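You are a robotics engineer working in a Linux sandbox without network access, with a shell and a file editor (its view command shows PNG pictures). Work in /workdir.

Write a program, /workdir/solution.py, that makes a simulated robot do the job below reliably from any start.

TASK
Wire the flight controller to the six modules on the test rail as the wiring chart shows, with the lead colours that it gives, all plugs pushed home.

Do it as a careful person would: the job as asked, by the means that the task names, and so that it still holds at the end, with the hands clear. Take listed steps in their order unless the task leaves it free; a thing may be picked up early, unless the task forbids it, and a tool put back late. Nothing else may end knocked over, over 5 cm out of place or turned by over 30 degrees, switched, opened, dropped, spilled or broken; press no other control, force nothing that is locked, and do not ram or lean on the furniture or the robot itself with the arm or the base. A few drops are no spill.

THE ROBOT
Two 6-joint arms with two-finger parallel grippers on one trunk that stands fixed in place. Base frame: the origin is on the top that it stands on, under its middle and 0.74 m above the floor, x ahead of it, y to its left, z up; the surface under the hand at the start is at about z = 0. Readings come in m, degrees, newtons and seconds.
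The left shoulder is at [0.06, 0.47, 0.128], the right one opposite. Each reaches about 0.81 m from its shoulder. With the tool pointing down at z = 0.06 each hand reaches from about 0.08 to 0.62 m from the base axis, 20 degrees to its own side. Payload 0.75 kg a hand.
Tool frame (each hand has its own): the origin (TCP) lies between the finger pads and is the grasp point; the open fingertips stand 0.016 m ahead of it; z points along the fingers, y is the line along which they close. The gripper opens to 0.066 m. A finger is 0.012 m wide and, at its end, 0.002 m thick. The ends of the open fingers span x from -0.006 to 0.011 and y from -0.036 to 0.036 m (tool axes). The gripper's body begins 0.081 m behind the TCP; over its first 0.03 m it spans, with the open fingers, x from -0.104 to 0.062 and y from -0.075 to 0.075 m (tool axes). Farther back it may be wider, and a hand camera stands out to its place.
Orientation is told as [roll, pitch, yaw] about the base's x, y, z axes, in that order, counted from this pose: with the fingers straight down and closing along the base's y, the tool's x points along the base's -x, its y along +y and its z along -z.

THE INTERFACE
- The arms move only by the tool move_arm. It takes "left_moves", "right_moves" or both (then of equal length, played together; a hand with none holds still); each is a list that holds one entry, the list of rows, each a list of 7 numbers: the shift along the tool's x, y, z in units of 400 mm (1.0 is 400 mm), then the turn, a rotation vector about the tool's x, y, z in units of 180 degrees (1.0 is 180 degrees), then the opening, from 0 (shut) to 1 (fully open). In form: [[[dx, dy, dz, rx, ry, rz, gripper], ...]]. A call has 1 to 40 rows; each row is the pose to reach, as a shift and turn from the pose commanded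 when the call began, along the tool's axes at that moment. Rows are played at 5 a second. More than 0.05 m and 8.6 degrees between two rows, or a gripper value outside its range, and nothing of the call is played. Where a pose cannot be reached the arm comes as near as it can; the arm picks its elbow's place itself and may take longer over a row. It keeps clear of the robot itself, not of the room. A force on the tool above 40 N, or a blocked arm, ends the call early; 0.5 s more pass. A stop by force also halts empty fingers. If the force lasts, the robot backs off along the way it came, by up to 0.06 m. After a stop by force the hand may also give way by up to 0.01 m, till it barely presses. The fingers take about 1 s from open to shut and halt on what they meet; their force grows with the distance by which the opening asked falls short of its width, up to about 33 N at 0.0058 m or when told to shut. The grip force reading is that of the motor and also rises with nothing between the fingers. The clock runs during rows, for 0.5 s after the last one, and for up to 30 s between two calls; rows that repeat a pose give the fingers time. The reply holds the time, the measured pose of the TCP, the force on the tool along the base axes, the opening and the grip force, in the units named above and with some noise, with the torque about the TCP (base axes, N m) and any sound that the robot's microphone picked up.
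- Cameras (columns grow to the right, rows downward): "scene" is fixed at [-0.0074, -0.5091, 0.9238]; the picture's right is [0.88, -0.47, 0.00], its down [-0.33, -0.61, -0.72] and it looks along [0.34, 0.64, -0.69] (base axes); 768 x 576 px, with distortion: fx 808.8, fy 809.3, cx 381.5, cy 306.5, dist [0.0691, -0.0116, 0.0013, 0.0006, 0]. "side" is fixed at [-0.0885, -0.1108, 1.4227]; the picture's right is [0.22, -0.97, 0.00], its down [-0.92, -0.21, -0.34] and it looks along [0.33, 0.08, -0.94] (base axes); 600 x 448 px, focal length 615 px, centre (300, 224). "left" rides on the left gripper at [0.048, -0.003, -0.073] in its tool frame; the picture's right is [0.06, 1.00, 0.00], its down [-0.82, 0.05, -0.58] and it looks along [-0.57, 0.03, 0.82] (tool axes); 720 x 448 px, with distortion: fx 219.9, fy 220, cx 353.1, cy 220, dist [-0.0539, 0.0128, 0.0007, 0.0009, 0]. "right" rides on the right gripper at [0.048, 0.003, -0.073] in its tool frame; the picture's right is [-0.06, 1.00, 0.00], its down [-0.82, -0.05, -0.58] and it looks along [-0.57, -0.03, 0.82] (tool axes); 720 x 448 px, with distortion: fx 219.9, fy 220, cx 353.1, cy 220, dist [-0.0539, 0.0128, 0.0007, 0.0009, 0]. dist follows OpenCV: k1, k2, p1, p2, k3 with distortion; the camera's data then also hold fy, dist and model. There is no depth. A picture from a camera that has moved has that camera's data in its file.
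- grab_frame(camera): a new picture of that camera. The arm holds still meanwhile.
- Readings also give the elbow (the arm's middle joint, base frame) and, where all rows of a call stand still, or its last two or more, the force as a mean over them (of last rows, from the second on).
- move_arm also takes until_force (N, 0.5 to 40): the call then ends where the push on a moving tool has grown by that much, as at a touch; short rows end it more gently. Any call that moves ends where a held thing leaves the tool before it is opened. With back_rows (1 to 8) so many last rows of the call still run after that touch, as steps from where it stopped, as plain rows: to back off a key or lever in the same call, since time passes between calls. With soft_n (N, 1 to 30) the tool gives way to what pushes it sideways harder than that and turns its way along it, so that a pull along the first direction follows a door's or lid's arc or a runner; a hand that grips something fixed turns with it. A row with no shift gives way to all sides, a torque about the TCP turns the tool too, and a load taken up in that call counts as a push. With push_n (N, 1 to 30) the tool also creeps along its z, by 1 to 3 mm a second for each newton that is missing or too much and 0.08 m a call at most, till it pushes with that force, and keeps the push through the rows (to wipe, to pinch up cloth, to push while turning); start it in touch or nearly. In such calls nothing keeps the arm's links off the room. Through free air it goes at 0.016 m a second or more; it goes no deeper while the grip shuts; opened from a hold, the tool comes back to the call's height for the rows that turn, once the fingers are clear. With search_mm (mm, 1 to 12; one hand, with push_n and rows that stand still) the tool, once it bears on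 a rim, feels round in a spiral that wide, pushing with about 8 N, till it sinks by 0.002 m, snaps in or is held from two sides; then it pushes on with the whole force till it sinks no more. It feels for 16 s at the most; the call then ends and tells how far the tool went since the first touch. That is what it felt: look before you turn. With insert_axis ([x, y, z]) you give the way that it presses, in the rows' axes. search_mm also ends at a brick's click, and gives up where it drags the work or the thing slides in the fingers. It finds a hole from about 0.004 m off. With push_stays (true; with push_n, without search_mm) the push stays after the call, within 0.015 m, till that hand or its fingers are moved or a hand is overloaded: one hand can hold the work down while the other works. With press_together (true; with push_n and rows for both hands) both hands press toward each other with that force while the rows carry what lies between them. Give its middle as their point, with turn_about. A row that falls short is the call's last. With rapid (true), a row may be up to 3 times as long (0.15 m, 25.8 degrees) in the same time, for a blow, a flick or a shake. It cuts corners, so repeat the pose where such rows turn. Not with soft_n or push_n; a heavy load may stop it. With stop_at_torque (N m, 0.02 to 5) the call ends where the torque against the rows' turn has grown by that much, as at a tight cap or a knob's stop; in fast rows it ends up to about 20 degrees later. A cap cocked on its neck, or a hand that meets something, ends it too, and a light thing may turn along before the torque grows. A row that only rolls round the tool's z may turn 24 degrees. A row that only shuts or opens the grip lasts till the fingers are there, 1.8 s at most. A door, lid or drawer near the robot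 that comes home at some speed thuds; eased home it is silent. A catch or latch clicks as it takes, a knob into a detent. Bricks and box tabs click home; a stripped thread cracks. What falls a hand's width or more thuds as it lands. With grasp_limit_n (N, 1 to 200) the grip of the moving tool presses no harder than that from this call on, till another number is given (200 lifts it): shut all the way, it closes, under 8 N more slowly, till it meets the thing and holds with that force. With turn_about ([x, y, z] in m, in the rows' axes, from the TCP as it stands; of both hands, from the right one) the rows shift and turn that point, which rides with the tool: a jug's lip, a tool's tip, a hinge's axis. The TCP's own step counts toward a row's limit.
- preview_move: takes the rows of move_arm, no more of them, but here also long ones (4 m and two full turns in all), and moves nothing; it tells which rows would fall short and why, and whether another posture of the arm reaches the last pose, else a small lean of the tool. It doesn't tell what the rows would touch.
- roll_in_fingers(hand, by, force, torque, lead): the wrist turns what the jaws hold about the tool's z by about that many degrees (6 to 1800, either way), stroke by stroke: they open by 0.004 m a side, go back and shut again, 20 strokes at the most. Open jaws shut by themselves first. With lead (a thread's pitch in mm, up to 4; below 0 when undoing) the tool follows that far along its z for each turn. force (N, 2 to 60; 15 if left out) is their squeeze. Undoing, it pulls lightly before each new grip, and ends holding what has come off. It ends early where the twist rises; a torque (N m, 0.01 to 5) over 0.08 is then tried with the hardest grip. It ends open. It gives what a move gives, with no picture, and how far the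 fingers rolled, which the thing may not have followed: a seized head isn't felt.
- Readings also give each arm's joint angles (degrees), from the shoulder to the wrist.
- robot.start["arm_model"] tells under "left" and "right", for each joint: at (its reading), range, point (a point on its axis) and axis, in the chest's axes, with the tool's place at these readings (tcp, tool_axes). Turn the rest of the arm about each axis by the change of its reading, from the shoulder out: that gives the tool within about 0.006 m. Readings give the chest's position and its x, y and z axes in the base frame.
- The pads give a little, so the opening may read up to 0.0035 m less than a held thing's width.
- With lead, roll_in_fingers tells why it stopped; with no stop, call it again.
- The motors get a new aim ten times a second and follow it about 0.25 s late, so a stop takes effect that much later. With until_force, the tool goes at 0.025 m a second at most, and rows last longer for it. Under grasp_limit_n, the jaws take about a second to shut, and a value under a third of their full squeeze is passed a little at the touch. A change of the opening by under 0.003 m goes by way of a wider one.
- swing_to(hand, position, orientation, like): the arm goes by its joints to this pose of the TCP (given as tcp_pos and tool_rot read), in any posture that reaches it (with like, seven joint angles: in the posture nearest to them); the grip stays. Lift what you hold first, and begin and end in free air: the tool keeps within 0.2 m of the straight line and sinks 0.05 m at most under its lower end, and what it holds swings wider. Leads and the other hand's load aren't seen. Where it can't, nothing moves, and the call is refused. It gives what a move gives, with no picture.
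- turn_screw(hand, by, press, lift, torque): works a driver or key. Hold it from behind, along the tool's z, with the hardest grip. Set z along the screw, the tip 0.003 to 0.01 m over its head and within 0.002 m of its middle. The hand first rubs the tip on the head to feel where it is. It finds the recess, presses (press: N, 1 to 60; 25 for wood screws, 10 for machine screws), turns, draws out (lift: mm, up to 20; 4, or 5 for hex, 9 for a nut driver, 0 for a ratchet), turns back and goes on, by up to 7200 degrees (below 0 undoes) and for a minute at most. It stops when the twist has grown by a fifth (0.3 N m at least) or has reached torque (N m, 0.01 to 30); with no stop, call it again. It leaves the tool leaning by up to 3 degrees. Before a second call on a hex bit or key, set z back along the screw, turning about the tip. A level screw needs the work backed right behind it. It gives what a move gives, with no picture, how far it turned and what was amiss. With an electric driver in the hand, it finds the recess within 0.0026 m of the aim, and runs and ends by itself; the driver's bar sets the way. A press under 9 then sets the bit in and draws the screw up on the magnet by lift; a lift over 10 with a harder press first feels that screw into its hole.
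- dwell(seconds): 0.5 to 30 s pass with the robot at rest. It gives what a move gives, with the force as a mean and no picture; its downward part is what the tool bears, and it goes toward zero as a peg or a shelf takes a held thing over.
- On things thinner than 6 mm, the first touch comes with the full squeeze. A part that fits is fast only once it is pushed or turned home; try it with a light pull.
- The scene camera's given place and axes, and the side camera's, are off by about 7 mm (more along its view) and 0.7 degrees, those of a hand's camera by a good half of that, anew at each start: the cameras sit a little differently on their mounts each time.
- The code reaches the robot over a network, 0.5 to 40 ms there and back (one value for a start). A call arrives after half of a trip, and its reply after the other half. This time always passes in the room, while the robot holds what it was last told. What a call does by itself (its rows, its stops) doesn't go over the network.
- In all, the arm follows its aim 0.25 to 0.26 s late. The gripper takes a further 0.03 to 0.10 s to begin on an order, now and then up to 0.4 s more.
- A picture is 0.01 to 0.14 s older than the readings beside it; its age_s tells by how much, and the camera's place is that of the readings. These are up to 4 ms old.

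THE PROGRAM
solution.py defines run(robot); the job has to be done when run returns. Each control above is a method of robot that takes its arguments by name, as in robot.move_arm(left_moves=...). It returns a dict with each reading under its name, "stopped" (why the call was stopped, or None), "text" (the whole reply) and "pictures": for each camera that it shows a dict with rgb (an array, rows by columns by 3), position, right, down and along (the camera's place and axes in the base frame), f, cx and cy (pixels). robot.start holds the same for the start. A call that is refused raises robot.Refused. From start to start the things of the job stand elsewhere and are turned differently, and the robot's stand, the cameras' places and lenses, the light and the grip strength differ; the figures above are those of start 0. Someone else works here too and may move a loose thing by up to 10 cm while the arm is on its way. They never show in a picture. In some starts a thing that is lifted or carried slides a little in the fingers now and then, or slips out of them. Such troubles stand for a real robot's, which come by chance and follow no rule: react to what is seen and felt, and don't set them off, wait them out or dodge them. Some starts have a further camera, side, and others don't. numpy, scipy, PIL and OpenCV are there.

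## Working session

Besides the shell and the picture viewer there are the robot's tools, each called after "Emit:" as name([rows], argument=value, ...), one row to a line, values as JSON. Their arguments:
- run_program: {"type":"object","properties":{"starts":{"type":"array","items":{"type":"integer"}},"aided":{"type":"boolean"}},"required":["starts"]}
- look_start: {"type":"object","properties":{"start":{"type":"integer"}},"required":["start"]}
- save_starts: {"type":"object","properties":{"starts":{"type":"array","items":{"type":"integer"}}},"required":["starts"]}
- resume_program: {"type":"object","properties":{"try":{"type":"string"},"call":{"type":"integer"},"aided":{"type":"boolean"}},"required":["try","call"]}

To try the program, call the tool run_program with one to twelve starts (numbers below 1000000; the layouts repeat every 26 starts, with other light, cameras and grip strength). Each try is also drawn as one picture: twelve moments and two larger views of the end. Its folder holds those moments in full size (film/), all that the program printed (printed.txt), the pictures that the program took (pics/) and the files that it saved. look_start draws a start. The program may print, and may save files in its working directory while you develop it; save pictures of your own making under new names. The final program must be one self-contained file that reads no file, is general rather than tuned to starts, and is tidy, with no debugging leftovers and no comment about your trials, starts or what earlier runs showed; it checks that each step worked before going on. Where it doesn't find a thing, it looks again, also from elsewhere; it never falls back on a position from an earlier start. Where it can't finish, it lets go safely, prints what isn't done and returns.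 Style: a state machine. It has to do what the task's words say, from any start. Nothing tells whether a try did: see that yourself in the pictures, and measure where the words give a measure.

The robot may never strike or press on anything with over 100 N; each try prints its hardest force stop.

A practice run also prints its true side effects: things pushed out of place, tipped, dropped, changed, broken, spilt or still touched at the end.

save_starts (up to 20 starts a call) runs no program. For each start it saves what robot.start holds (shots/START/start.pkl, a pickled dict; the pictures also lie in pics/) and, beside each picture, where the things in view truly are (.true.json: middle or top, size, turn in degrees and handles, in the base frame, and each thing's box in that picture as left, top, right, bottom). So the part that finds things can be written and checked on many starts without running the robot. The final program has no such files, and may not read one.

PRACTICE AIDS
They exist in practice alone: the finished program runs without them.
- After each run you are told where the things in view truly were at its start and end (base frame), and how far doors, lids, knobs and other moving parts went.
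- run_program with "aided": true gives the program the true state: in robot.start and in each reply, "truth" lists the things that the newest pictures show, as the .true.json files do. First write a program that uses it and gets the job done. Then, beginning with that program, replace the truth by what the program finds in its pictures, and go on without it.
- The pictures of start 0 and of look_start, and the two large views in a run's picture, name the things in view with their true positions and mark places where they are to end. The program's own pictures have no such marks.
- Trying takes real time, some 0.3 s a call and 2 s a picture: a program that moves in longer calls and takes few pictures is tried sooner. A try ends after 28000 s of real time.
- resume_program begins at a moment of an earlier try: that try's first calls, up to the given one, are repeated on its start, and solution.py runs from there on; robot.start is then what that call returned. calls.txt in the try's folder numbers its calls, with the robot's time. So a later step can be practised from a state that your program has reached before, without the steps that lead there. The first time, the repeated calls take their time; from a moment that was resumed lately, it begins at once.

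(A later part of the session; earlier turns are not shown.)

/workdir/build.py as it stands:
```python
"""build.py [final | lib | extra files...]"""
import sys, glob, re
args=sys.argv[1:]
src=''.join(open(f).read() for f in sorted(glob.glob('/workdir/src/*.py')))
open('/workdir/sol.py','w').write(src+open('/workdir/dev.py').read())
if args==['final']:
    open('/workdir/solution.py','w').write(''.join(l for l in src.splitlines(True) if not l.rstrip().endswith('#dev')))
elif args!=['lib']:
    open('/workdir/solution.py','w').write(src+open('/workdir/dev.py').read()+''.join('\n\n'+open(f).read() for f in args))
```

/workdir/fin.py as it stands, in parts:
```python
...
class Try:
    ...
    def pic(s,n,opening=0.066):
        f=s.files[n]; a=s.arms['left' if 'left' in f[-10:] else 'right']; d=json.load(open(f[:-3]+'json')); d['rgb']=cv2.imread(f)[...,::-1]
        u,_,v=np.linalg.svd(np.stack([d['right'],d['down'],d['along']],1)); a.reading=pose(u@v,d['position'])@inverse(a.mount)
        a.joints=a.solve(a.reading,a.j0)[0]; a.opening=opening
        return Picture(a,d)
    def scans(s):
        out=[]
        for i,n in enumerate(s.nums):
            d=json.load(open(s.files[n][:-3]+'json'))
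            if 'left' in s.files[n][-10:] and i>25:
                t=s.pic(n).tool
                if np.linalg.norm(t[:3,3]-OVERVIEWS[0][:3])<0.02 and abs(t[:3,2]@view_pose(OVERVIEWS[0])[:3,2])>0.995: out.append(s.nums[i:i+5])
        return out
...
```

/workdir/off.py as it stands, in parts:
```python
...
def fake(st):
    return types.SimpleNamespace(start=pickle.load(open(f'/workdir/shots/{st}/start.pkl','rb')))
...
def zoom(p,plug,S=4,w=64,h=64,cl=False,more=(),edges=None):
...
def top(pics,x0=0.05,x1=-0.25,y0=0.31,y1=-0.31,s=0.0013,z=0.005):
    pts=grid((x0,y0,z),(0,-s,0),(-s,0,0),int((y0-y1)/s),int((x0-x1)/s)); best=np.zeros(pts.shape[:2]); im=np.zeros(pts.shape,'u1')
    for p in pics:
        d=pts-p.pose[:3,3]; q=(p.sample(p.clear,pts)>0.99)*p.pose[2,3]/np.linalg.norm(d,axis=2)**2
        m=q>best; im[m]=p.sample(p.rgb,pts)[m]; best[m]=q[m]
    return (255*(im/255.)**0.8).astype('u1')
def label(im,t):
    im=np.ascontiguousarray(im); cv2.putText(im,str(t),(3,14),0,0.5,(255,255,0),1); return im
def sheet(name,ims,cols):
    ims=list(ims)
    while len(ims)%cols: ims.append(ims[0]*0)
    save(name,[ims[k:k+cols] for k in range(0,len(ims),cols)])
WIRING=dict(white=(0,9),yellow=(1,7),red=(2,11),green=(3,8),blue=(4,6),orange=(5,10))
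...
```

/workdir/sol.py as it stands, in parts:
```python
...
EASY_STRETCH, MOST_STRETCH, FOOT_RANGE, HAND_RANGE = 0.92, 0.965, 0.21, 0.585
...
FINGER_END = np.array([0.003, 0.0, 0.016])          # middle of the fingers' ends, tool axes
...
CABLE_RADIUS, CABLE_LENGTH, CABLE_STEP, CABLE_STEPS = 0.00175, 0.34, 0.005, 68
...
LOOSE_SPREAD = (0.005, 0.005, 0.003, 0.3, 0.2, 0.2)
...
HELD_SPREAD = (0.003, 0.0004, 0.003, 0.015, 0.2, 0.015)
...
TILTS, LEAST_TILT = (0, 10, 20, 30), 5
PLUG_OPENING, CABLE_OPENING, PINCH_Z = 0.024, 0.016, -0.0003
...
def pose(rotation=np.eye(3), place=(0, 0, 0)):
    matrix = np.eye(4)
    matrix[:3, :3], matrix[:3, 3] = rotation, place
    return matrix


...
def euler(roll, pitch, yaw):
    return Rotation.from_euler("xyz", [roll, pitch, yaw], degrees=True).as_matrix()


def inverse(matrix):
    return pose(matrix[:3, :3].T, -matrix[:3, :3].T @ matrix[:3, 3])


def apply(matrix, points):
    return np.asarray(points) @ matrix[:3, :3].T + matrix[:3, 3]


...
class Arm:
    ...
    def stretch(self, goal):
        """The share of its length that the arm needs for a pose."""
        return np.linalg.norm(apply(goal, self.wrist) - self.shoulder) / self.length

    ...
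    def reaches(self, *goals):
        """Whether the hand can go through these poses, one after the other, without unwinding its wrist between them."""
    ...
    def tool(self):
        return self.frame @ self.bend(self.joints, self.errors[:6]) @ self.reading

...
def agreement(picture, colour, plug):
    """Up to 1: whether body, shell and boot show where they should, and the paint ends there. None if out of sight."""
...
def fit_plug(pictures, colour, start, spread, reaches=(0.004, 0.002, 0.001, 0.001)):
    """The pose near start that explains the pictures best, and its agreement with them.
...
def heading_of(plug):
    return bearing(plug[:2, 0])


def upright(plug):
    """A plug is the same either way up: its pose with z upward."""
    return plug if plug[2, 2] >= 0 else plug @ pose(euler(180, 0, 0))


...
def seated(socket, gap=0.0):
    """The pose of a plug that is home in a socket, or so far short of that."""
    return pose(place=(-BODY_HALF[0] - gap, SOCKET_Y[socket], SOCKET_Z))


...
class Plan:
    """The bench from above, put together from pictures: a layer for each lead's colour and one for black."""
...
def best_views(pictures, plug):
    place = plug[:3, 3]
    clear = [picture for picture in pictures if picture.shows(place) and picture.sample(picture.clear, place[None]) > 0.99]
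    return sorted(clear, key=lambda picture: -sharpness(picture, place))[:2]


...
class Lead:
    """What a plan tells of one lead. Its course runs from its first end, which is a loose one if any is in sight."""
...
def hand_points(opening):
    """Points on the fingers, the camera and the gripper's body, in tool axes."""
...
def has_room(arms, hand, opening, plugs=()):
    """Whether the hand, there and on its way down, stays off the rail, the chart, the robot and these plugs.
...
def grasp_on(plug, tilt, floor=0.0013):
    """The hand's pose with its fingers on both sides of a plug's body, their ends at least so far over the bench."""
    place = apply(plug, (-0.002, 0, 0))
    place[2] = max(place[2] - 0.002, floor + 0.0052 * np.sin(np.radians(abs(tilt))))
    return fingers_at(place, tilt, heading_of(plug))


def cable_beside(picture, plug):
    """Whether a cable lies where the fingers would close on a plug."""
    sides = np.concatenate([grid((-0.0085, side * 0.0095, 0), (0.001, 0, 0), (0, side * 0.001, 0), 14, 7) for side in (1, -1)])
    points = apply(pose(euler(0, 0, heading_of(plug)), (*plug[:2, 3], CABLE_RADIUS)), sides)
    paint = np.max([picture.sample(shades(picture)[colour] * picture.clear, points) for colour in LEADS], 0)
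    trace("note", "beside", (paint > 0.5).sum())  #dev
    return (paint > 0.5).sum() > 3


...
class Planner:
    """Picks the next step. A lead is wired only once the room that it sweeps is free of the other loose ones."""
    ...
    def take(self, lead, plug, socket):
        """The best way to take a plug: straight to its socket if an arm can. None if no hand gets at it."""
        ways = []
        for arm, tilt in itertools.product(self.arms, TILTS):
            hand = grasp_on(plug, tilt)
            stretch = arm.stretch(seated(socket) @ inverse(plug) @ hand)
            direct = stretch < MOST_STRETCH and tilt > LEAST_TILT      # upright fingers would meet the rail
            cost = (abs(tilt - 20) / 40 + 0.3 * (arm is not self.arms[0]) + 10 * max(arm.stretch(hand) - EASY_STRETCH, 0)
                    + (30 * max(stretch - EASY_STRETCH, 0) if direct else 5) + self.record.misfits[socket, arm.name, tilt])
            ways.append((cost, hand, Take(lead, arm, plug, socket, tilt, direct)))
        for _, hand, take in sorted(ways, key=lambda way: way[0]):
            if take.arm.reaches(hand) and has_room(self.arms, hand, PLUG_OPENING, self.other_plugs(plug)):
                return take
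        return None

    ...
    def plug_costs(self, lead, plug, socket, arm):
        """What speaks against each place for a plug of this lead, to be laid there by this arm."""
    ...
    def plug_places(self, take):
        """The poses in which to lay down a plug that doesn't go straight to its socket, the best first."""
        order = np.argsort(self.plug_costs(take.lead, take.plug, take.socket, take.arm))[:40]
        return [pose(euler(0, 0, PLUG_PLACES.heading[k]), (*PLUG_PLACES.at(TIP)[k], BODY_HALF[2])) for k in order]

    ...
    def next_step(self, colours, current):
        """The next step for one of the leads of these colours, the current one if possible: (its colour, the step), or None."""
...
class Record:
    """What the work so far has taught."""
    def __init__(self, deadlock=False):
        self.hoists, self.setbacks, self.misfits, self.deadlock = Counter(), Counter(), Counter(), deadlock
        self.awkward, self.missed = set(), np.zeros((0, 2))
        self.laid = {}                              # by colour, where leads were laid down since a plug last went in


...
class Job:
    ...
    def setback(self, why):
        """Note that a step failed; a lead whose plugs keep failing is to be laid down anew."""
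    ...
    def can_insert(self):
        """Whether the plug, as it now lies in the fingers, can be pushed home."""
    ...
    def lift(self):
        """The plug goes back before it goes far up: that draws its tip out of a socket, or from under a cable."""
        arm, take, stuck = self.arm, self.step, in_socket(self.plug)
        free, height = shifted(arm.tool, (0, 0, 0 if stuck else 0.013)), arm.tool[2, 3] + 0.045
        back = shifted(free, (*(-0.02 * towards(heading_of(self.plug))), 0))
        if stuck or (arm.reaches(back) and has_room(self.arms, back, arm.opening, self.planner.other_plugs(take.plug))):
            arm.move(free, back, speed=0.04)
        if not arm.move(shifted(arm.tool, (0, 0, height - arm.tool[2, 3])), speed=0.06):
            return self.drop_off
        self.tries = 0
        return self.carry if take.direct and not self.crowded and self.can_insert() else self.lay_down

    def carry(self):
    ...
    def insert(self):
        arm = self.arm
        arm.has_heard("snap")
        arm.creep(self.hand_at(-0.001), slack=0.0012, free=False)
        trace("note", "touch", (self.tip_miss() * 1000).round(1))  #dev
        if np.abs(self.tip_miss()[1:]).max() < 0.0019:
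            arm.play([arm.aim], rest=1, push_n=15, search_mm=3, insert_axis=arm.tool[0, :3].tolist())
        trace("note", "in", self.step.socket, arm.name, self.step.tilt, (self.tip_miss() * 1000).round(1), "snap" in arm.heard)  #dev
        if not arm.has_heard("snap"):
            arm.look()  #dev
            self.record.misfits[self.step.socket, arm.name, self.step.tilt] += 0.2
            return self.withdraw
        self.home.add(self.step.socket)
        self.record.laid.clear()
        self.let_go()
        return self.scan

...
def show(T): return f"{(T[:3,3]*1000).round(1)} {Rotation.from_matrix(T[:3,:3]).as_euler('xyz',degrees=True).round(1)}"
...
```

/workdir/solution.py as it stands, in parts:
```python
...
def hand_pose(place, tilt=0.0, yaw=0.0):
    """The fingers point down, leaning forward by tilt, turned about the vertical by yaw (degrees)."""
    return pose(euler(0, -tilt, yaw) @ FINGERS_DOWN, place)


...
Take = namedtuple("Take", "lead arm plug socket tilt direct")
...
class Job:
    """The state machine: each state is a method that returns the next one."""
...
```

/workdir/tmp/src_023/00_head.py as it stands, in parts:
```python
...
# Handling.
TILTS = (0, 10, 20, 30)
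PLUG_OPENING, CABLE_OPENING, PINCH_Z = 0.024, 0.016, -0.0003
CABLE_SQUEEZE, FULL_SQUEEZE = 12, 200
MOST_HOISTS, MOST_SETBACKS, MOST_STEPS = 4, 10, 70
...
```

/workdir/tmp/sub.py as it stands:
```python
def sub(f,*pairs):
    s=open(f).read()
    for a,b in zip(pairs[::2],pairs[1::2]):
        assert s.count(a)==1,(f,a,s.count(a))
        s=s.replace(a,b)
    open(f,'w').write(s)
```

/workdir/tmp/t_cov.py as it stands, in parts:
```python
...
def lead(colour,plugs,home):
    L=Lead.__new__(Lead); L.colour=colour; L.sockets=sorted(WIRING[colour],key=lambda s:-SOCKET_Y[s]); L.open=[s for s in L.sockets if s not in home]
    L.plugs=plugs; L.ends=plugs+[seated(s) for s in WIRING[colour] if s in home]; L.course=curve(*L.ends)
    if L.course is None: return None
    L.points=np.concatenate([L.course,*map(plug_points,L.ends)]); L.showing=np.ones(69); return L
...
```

View /workdir/runs/037_start234/film.png

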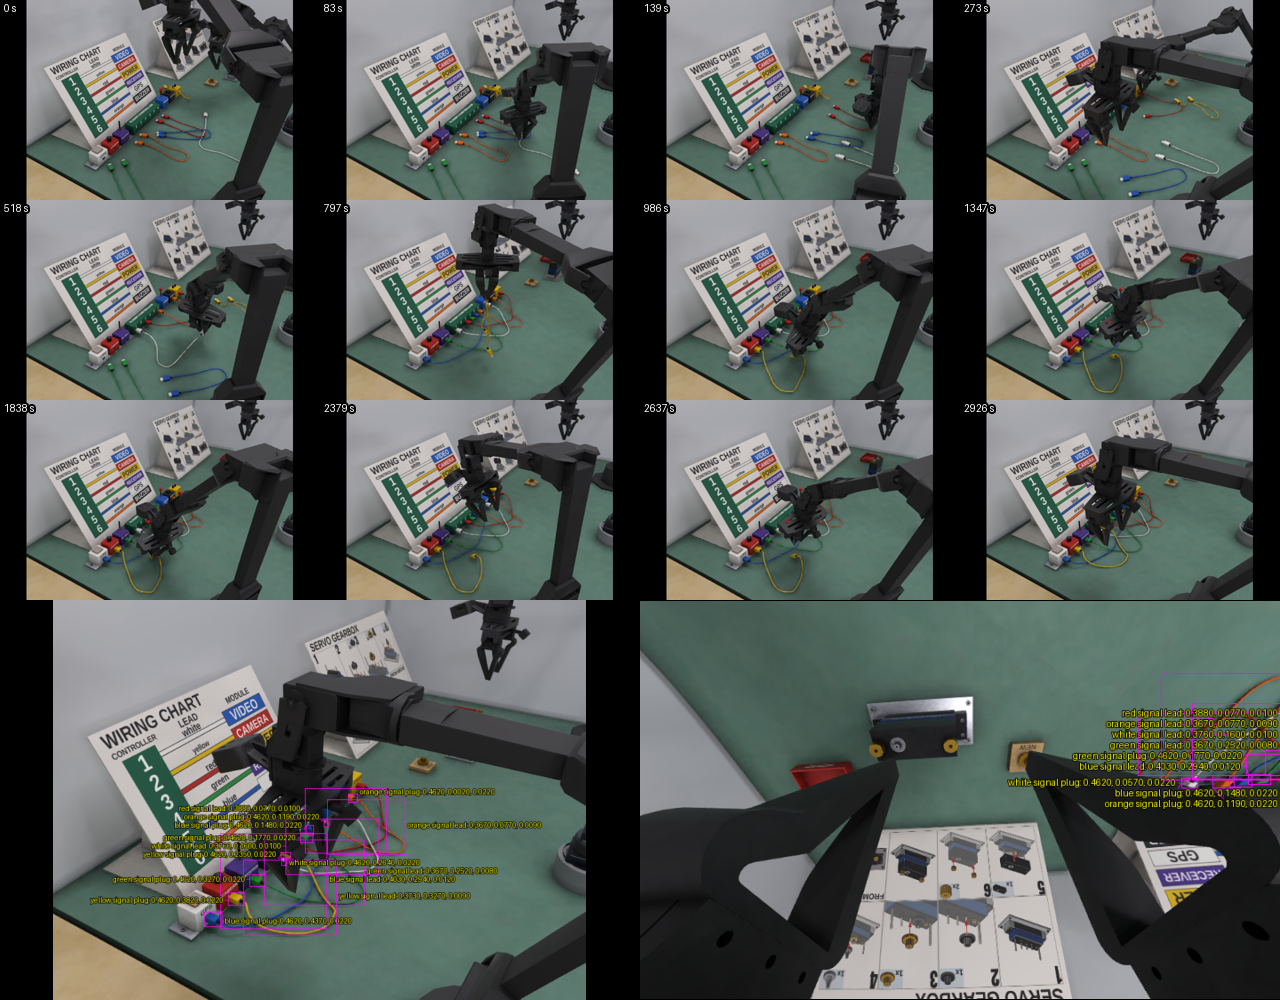

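```bash
cd /workdir && cat > tmp/t_234b.py <<'EOF'
from fin import *
import sol
T=Try(37,234); sc=T.scans(); arms=(T.arms['left'],T.arms['right']); tr=sol.trace
ims=[]
for idx in (19,20,21,22,30,50,70,90):
    x=sc[idx]; pics=[T.pic(n) for n in x]; sol.trace=lambda *a:None
    plan=Plan(pics,0); leads=[Lead(plan,c,s,set(range(12))-{1}) for c,s in WIRING.items()]
    P=Planner(arms,leads,Record()); c,s=P.next_step(list(WIRING),'yellow')
    i=T.nums.index(x[-1]); nxt=[n for n in T.nums[i+1:] if idx==90 or n<sc[idx+1][0]]
    print('scan',x[0],type(s).__name__,getattr(s,'tilt',None),getattr(s,'direct',None),show(s.plug) if isinstance(s,Take) else '',nxt[:5])
    if not isinstance(s,Take): continue
    print('   places',[show(p) for p in P.plug_places(s)[:2]], np.sort(P.plug_costs(s.lead,s.plug,s.socket,s.arm))[:2].round(2))
    p0,p1=T.pic(nxt[0],PLUG_OPENING),T.pic(nxt[1],PLUG_OPENING)
    plug,score=fit_plug([p0,p1],'yellow',s.plug,LOOSE_SPREAD); plug=upright(plug); sol.trace=tr
    print('   close',show(plug),round(score,2),cable_beside(p0,plug))
    a=label(top(pics,x0=0.02,x1=-0.22,y0=0.22,y1=-0.08,s=0.0008),x[0])
    y,xx=plug[1,3],plug[0,3]; S=0.08/a.shape[0]; W=a.shape[1]*S/2
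    b=cv2.resize(top([p0],x0=xx+0.04,x1=xx-0.04,y0=y+W,y1=y-W,s=S,z=CABLE_RADIUS),a.shape[1::-1])
    for side in (1,-1):
        q=apply(pose(euler(0,0,heading_of(plug)),plug[:3,3]),[(-0.0085,side*0.0095,0),(0.0045,side*0.0095,0),(0.0045,side*0.0155,0),(-0.0085,side*0.0155,0)])
        cv2.polylines(b,[np.round((np.array([xx+0.04,y+W])-q[:,:2])[:,::-1]/S).astype('i4')],True,(255,0,255),1)
    ims+=[a,b]
sheet('a',ims,4)
EOF
./py tmp/t_234b.py; grep -n "" runs/037_start234/calls.txt | sed -n 760,792p | cut -d: -f2 | tr '\n' ';'
```

```text
scan 746 Take 20 True [-147.5  104.    11.5] [ -0.2  33.7 -27.4] [756, 758, 767]
   places ['[-129.5  137.5    5. ] [0. 0. 0.]', '[-129.5  150.     5. ] [0. 0. 0.]'] [0.28 0.3 ]
beside 0
   close [-149.3  105.3   13.6] [  1.   35.8 -27.6] 0.78 False
scan 774 Take 20 True [-121.8  144.8   10.5] [ -4.5  31.7 -15.2] [785, 787, 797]
   places ['[-129.5  150.     5. ] [0. 0. 0.]', '[-142.   137.5    5. ] [0. 0. 0.]'] [0.3 0.3]
beside 0
   close [-124.1  145.7   13.3] [ -1.4  35.3 -16.6] 0.82 False
scan 804 Take 20 True [-118.9  143.8   11.5] [ -1.9  33.5 -18. ] [814, 816, 826]
   places ['[-129.5  150.     5. ] [0. 0. 0.]', '[-142.   137.5    5. ] [0. 0. 0.]'] [0.3 0.3]
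beside 0
   close [-120.2  144.    12.6] [  0.5  35.2 -17.4] 0.82 False
scan 834 Take 20 True [-119.2  144.8   12.8] [ -4.5  32.7 -18.2] [844, 846, 855]
   places ['[-129.5  150.     5. ] [0. 0. 0.]', '[-142.   137.5    5. ] [0. 0. 0.]'] [0.3 0.3]
beside 0
   close [-121.5  145.2   13.3] [  0.   36.  -17.8] 0.81 False
scan 1063 Take 20 True [-120.6  144.5   10.7] [ -1.7  33.1 -18.1] [1073, 1075, 1084]
   places ['[-129.5  150.     5. ] [0. 0. 0.]', '[-142.   137.5    5. ] [0. 0. 0.]'] [0.3 0.3]
beside 0
   close [-121.2  144.7   11.8] [ -1.7  34.5 -19. ] 0.83 False
scan 1627 Take 20 True [-119.   145.7   11. ] [ -2.4  33.  -16.8] [1637, 1639, 1649]
   places ['[-129.5  150.     5. ] [0. 0. 0.]', '[-142.   137.5    5. ] [0. 0. 0.]'] [0.3 0.3]
beside 0
   close [-120.5  146.2   12.6] [  0.2  35.4 -16.4] 0.82 False
scan 2202 Take 20 True [-120.1  144.    11. ] [ -3.3  32.8 -18.9] [2212, 2214, 2224]
   places ['[-129.5  150.     5. ] [0. 0. 0.]', '[-142.   137.5    5. ] [0. 0. 0.]'] [0.3 0.3]
beside 0
   close [-121.7  144.8   12.6] [  0.2  35.3 -18.2] 0.81 False
scan 2762 Take 20 True [-119.5  145.8   10.9] [ -3.3  33.  -18.4] [2772, 2774, 2784, 2787, 2800]
   places ['[-129.5  150.     5. ] [0. 0. 0.]', '[-142.   137.5    5. ] [0. 0. 0.]'] [0.3 0.3]
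beside 0
   close [-121.   146.3   12.6] [ -1.8  35.1 -19.6] 0.8 False
760 915.9 s grab_frame;761 917.3 s move_arm;762 917.3 s grab_frame;763 918.3 s move_arm;764 919.2 s move_arm;765 920.1 s move_arm;766 920.9 s move_arm;767 921.6 s move_arm;768 922.3 s move_arm;769 924.0 s move_arm;770 925.8 s move_arm;771 926.9 s move_arm;772 926.9 s grab_frame;773 928.9 s move_arm;774 929.8 s move_arm;775 931.4 s move_arm;776 932.7 s move_arm;777 933.6 s move_arm;778 935.5 s move_arm;779 935.5 s grab_frame;780 937.4 s move_arm;781 937.4 s grab_frame;782 938.8 s move_arm;783 938.8 s grab_frame;784 940.1 s move_arm;785 940.1 s grab_frame;786 941.6 s move_arm;787 941.6 s grab_frame;788 944.9 s move_arm;789 944.9 s grab_frame;790 946.2 s move_arm;791 946.3 s grab_frame;792 947.2 s move_arm;
```

View /workdir/tmp/a.png

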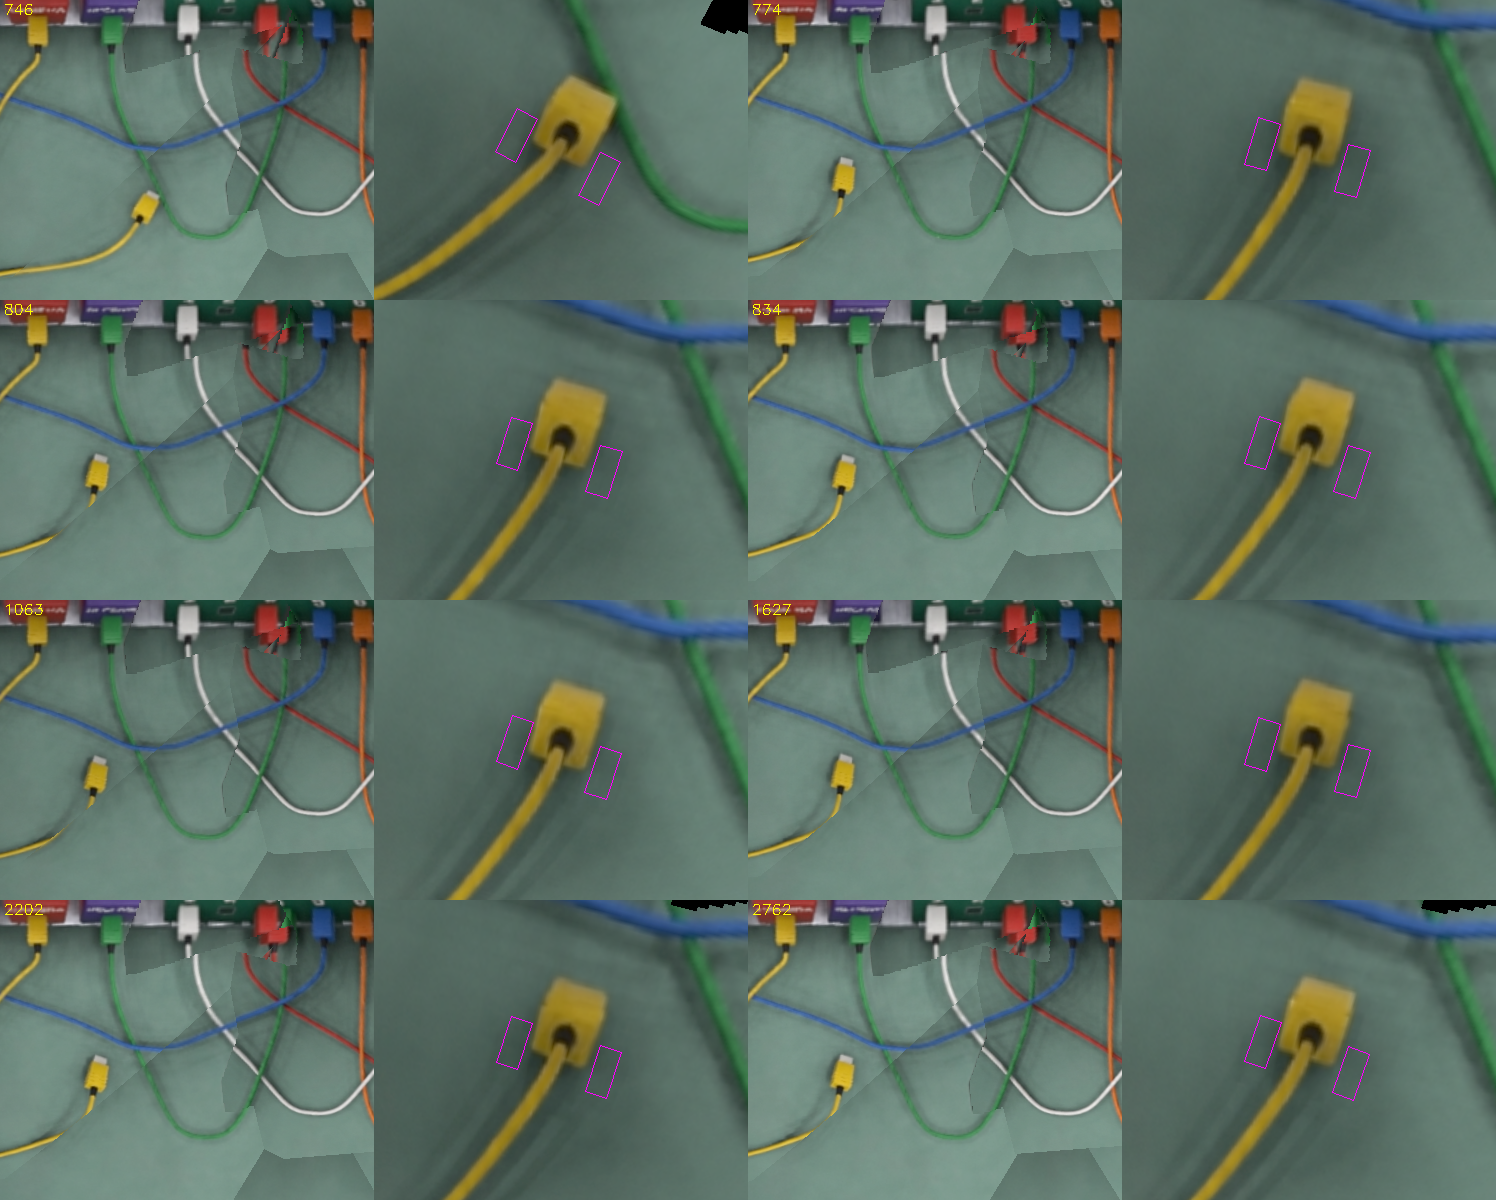

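```bash
cd /workdir && grep -n "def heading_of" -B1 -A28 src/60_plugs.py; grep -n "def seated" -A4 src/*.py; grep -n "LEAST_TILT\|misfits" src/*.py
```

```text
154-
155:def heading_of(plug):
156-    return bearing(plug[:2, 0])
157-
158-
159-def upright(plug):
160-    """A plug is the same either way up: its pose with z upward."""
161-    return plug if plug[2, 2] >= 0 else plug @ pose(euler(180, 0, 0))
162-
163-
164-def roll_of(plug):
165-    return np.degrees(np.arctan2(upright(plug)[2, 1], upright(plug)[2, 2]))
166-
167-
168-def boot_of(plug):
169-    return apply(plug, (-TIP, 0, 0))
170-
171-
172-def in_socket(plug):
173-    tip = apply(plug, (TIP, 0, 0))
174-    return tip[0] > -0.001 and abs(tip[2] - SOCKET_Z) < 0.004 and np.abs(tip[1] - SOCKET_Y).min() < 0.004
175-
176-
177-def seated(socket, gap=0.0):
178-    """The pose of a plug that is home in a socket, or so far short of that."""
179-    return pose(place=(-BODY_HALF[0] - gap, SOCKET_Y[socket], SOCKET_Z))
src/60_plugs.py:177:def seated(socket, gap=0.0):
src/60_plugs.py-178-    """The pose of a plug that is home in a socket, or so far short of that."""
src/60_plugs.py-179-    return pose(place=(-BODY_HALF[0] - gap, SOCKET_Y[socket], SOCKET_Z))
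src/00_head.py:56:TILTS, LEAST_TILT = (0, 10, 20, 30), 5
src/77_planner.py:114:            direct = stretch < MOST_STRETCH and tilt > LEAST_TILT      # upright fingers would meet the rail
src/77_planner.py:116:                    + (30 * max(stretch - EASY_STRETCH, 0) if direct else 5) + self.record.misfits[socket, arm.name, tilt])
src/77_planner.py:301:        self.hoists, self.setbacks, self.misfits, self.deadlock = Counter(), Counter(), Counter(), deadlock
src/80_job.py:123:        return (self.arm.stretch(hand) < MOST_STRETCH + 0.01 and hand[0, 2] > np.sin(np.radians(LEAST_TILT))
src/80_job.py:294:            self.record.misfits[self.step.socket, arm.name, self.step.tilt] += 0.2
```

```bash
cd /workdir && cat > tmp/t_234c.py <<'EOF'
from fin import *
import sol
T=Try(37,234); arms=(T.arms['left'],T.arms['right']); sol.trace=lambda *a:None; ims=[]
for a,b,c in ((756,758,767),(785,787,797),(814,816,826),(844,846,855),(1073,1075,1084),(1637,1639,1649),(2212,2214,2224),(2772,2774,2784)):
    p0,p1=T.pic(a,PLUG_OPENING),T.pic(b,PLUG_OPENING)
    start=pose(euler(0,35,-27),(-0.149,0.105,0.013)) if a==756 else pose(euler(0,35,-18),(-0.121,0.145,0.0126))
    plug=upright(fit_plug([p0,p1],'yellow',start,LOOSE_SPREAD)[0]); held=inverse(grasp_on(plug,20))@plug
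    p=T.pic(c,0.0132); p.shadow=0.35
    pitch=np.degrees(np.arctan2(held[2,0],-held[0,0]))
    starts=[p.tool@pose(euler(180,m-pitch,180),held[:3,3]*[1,0,1]) for m in (0,-7,7,-14,14)]
    q,score=max((fit_plug([p],'yellow',s,HELD_SPREAD) for s in starts),key=lambda f:f[1]); held=inverse(p.tool)@q
    hand=seated(1,0.001)@inverse(held)
    print(c,'score',round(score,2),'lean',np.degrees(np.arcsin(hand[0,2])).round(),'off',((held[0,3]-FINGER_END[0])*1000).round(1),'stretch',arms[0].stretch(hand).round(2),'room',has_room(arms,hand,0.02,[seated(s) for s in range(12) if s!=1]),has_room(arms,hand,0.02))
    ims.append(zoom(p,q,3,110,110))
sheet('a',ims,4)
for lean in range(0,65,5):
    hand=grasp_on(seated(1,0.001),lean); pts=apply(hand,hand_points(0.02))
    print(lean,has_room(arms,hand,0.02,[seated(s) for s in range(12) if s!=1]),'lowest',(pts[:,2].min()*1000).round(1),[arms[0].reaches(grasp_on(seated(s),lean)) for s in (6,1,9)])
EOF
./py tmp/t_234c.py
```

```text
767 score 0.69 lean 58.0 off -2.3 stretch 0.53 room False True
797 score 0.69 lean 58.0 off -3.2 stretch 0.53 room False True
826 score 0.69 lean 57.0 off -3.3 stretch 0.53 room False True
855 score 0.72 lean 58.0 off -2.4 stretch 0.53 room False True
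1084 score 0.71 lean 56.0 off -2.2 stretch 0.54 room False True
1649 score 0.69 lean 57.0 off -2.6 stretch 0.53 room False True
2224 score 0.7 lean 57.0 off -2.9 stretch 0.53 room False True
2784 score 0.73 lean 58.0 off -0.3 stretch 0.53 room False True
0 True lowest 19.0 [True, True, False]
5 True lowest 18.5 [True, True, True]
10 True lowest 18.0 [True, True, True]
15 True lowest 17.6 [True, True, True]
20 True lowest 17.1 [True, True, True]
25 True lowest 16.7 [True, True, True]
30 True lowest 16.2 [True, True, True]
35 True lowest 15.8 [True, True, True]
40 True lowest 15.5 [True, True, True]
45 True lowest 15.1 [True, True, True]
50 True lowest 14.8 [True, True, True]
55 False lowest 13.0 [True, True, True]
60 False lowest 4.3 [True, True, True]
```

```bash
cd /workdir && cp -r src tmp/src_035 && cp sol.py tmp/sol_035.py && cat > tmp/e3.py <<'EOF'
import sys; sys.path.insert(0,'/workdir/tmp')
from sub import sub
sub('src/00_head.py','TILTS, LEAST_TILT = (0, 10, 20, 30), 5\n',
    'TILTS = (0, 10, 20, 30)\nLEAST_LEAN, MOST_LEAN = 5, 45                       # beyond these a pushing hand would meet the rail, or the cables\n')
sub('src/75_grasps.py','''def cable_beside(picture, plug):
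''','''def lean_of(hand):
    """How far (degrees) the fingers lean toward the rail."""
    return np.degrees(np.arctan2(hand[0, 2], -hand[2, 2]))


def cable_beside(picture, plug):
''')
sub('src/77_planner.py',
'''            stretch = arm.stretch(seated(socket) @ inverse(plug) @ hand)
            direct = stretch < MOST_STRETCH and tilt > LEAST_TILT      # upright fingers would meet the rail
            cost = (abs(tilt - 20) / 40 + ''',
'''            pushing = seated(socket) @ inverse(plug) @ hand
            stretch, lean = arm.stretch(pushing), lean_of(pushing)
            direct = stretch < MOST_STRETCH and LEAST_LEAN < lean < MOST_LEAN
            cost = (abs(lean - 20) / 40 + ''',
'''        self.laid = {}                              # by colour, where leads were laid down since a plug last went in
''',
'''        self.laid, self.put_down = {}, set()        # since a plug last went in: where leads were laid, whose plugs were put down
''')
sub('src/80_job.py',
'''        return (self.arm.stretch(hand) < MOST_STRETCH + 0.01 and hand[0, 2] > np.sin(np.radians(LEAST_TILT))
                and abs(self.held[0, 3] - FINGER_END[0]) < 0.009
''','''        return (self.arm.stretch(hand) < MOST_STRETCH + 0.01 and lean_of(hand) > LEAST_LEAN and abs(self.held[0, 3] - FINGER_END[0]) < 0.009
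''',
'''        return self.carry if take.direct and not self.crowded and self.can_insert() else self.lay_down
''','''        return self.carry if take.direct and not self.crowded and self.can_insert() else self.change_grip

    def change_grip(self):
        """The plug is laid down to be taken anew. If once wasn't enough, another way to take it is to be tried."""
        take = self.step
        if take.lead.colour in self.record.put_down:
            self.record.misfits[take.socket, take.arm.name, take.tilt] += 0.3
            self.setback("its plug needs yet another grip")
        self.record.put_down.add(take.lead.colour)
        return self.lay_down
''',
'''        self.record.laid.clear()
''','''        self.record.laid, self.record.put_down = {}, set()
''')
EOF
python3 tmp/e3.py && python3 build.py lib && cat > tmp/t_cmp.py <<'EOF'
from fin import *
import sol; sys.path.insert(0,'/workdir/tmp'); import sol_035 as old
sol.trace=old.trace=lambda *a:None
tot=Counter()
for st in (234,232,236,231):
    T=Try(37,st); arms=(T.arms['left'],T.arms['right'])
    for x in T.scans()[:22]:
        pics=[T.pic(n) for n in x]
        home={s for c,ss in WIRING.items() for s in ss if max([agreement(p,c,seated(s)) or 0 for p in best_views(pics,seated(s))],default=0)>0.5}
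        plan=Plan(pics,0); leads=[Lead(plan,c,s,home) for c,s in WIRING.items()]; P=Planner(arms,leads,Record())
        for L in leads:
            for plug,s in zip(L.plugs,L.open):
                a,b=[t and (t.arm.name[0],t.tilt,bool(t.direct)) for t in (old.Planner.take(P,L,plug,s),P.take(L,plug,s))]
                tot[a==b]+=1
                if a!=b: print(st,x[0],L.colour,s,show(plug),a,b)
print(tot)
EOF
timeout 550 ./py tmp/t_cmp.py 2>&1 | tail -30
```

```text
234 192 yellow 7 [-163.4 -292.2    5. ] [ -1.9  -4.6 -31.1] ('l', 20, True) ('l', 30, True)
234 236 yellow 7 [-163.8 -292.4    5.1] [ -1.8  -3.7 -33.4] ('l', 20, True) ('l', 30, True)
234 283 yellow 7 [-163.6 -293.     4.9] [ -1.6  -4.8 -31.8] ('l', 20, True) ('l', 30, True)
234 308 yellow 7 [-163.4 -292.8    5.3] [ -2.   -4.9 -32.6] ('l', 20, True) ('l', 30, True)
234 348 yellow 1 [-163.2 -292.6    5.2] [ -1.9  -4.3 -32.6] ('l', 20, True) ('l', 30, True)
234 400 yellow 1 [-162.9 -292.6    5.3] [ -1.8  -4.3 -33. ] ('l', 20, True) ('l', 30, True)
234 440 yellow 7 [-163.4 -292.7    5. ] [ -2.   -5.1 -32. ] ('l', 20, True) ('l', 30, True)
234 479 yellow 7 [-163.8 -292.2    5.4] [ -1.5  -5.2 -32.3] ('l', 20, True) ('l', 30, True)
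234 503 yellow 7 [-163.1 -292.7    5.1] [ -2.   -4.8 -32.5] ('l', 20, True) ('l', 30, True)
234 543 yellow 7 [-163.5 -292.4    5.3] [ -1.6  -5.4 -32.6] ('l', 20, True) ('l', 30, True)
234 582 yellow 7 [-163.6 -292.7    5.1] [ -1.5  -4.7 -32.7] ('l', 20, True) ('l', 30, True)
234 606 yellow 7 [-163.5 -292.3    4.9] [ -1.3  -4.5 -31.7] ('l', 20, True) ('l', 30, True)
234 645 yellow 7 [-163.5 -292.6    5.3] [ -2.2  -4.9 -32.6] ('l', 20, True) ('l', 30, True)
234 684 yellow 7 [-163.2 -292.7    5.1] [ -1.8  -4.3 -32.6] ('l', 20, True) ('l', 30, True)
234 746 yellow 1 [-147.5  104.    11.5] [ -0.2  33.7 -27.4] ('l', 20, True) ('l', 0, True)
234 774 yellow 1 [-121.8  144.8   10.5] [ -4.5  31.7 -15.2] ('l', 20, True) ('l', 0, True)
234 804 yellow 1 [-118.9  143.8   11.5] [ -1.9  33.5 -18. ] ('l', 20, True) ('l', 0, True)
231 77 orange 10 [-133.8    1.6    4.1] [ 18.7   5.3 -20.4] ('l', 20, True) ('l', 10, True)
Counter({True: 559, False: 18})
```

```bash
cd /workdir && cat > tmp/t_cg.py <<'EOF'
from fin import *
j=Job(fake(0)); j.step=Take(types.SimpleNamespace(colour='red'),j.left,np.eye(4),2,20,True)
for k in range(4): print(j.change_grip().__name__,dict(j.record.setbacks),j.record.awkward,dict(j.record.misfits))
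print([round(lean_of(hand_pose((0,0,0),t)),1) for t in (-10,0,20,57)])
EOF
./py tmp/t_cg.py | grep -v SETBACK; (timeout 200 ./py tmp/t_cov.py one 120 0 2>&1 | tail -1); python3 build.py final && python3 -m py_compile solution.py && python3 -m pyflakes solution.py 2>&1 | head -5; grep -n "trace(\|#dev\|open(\|pickle\|LEAST_TILT" solution.py; md5sum solution.py; cp solution.py tmp/final_038.py
```

```text
lay_down {} set() {}
red lead: its plug needs yet another grip
lay_down {'red': 1} set() {(2, 'left', 20): 0.3}
red lead: its plug needs yet another grip
lay_down {'red': 2} set() {(2, 'left', 20): 0.6}
red lead: its plug needs yet another grip
lay_down {'red': 3} {'red'} {(2, 'left', 20): 0.8999999999999999}
[np.float64(-10.0), np.float64(0.0), np.float64(20.0), np.float64(57.0)]
Counter({'Take': 78, 'Hoist': 24, 'Take-relay': 18}) 5
python3.13: No module named pyflakes
2942223c91bd5b5a6314da8c84fd0c74  solution.py
```

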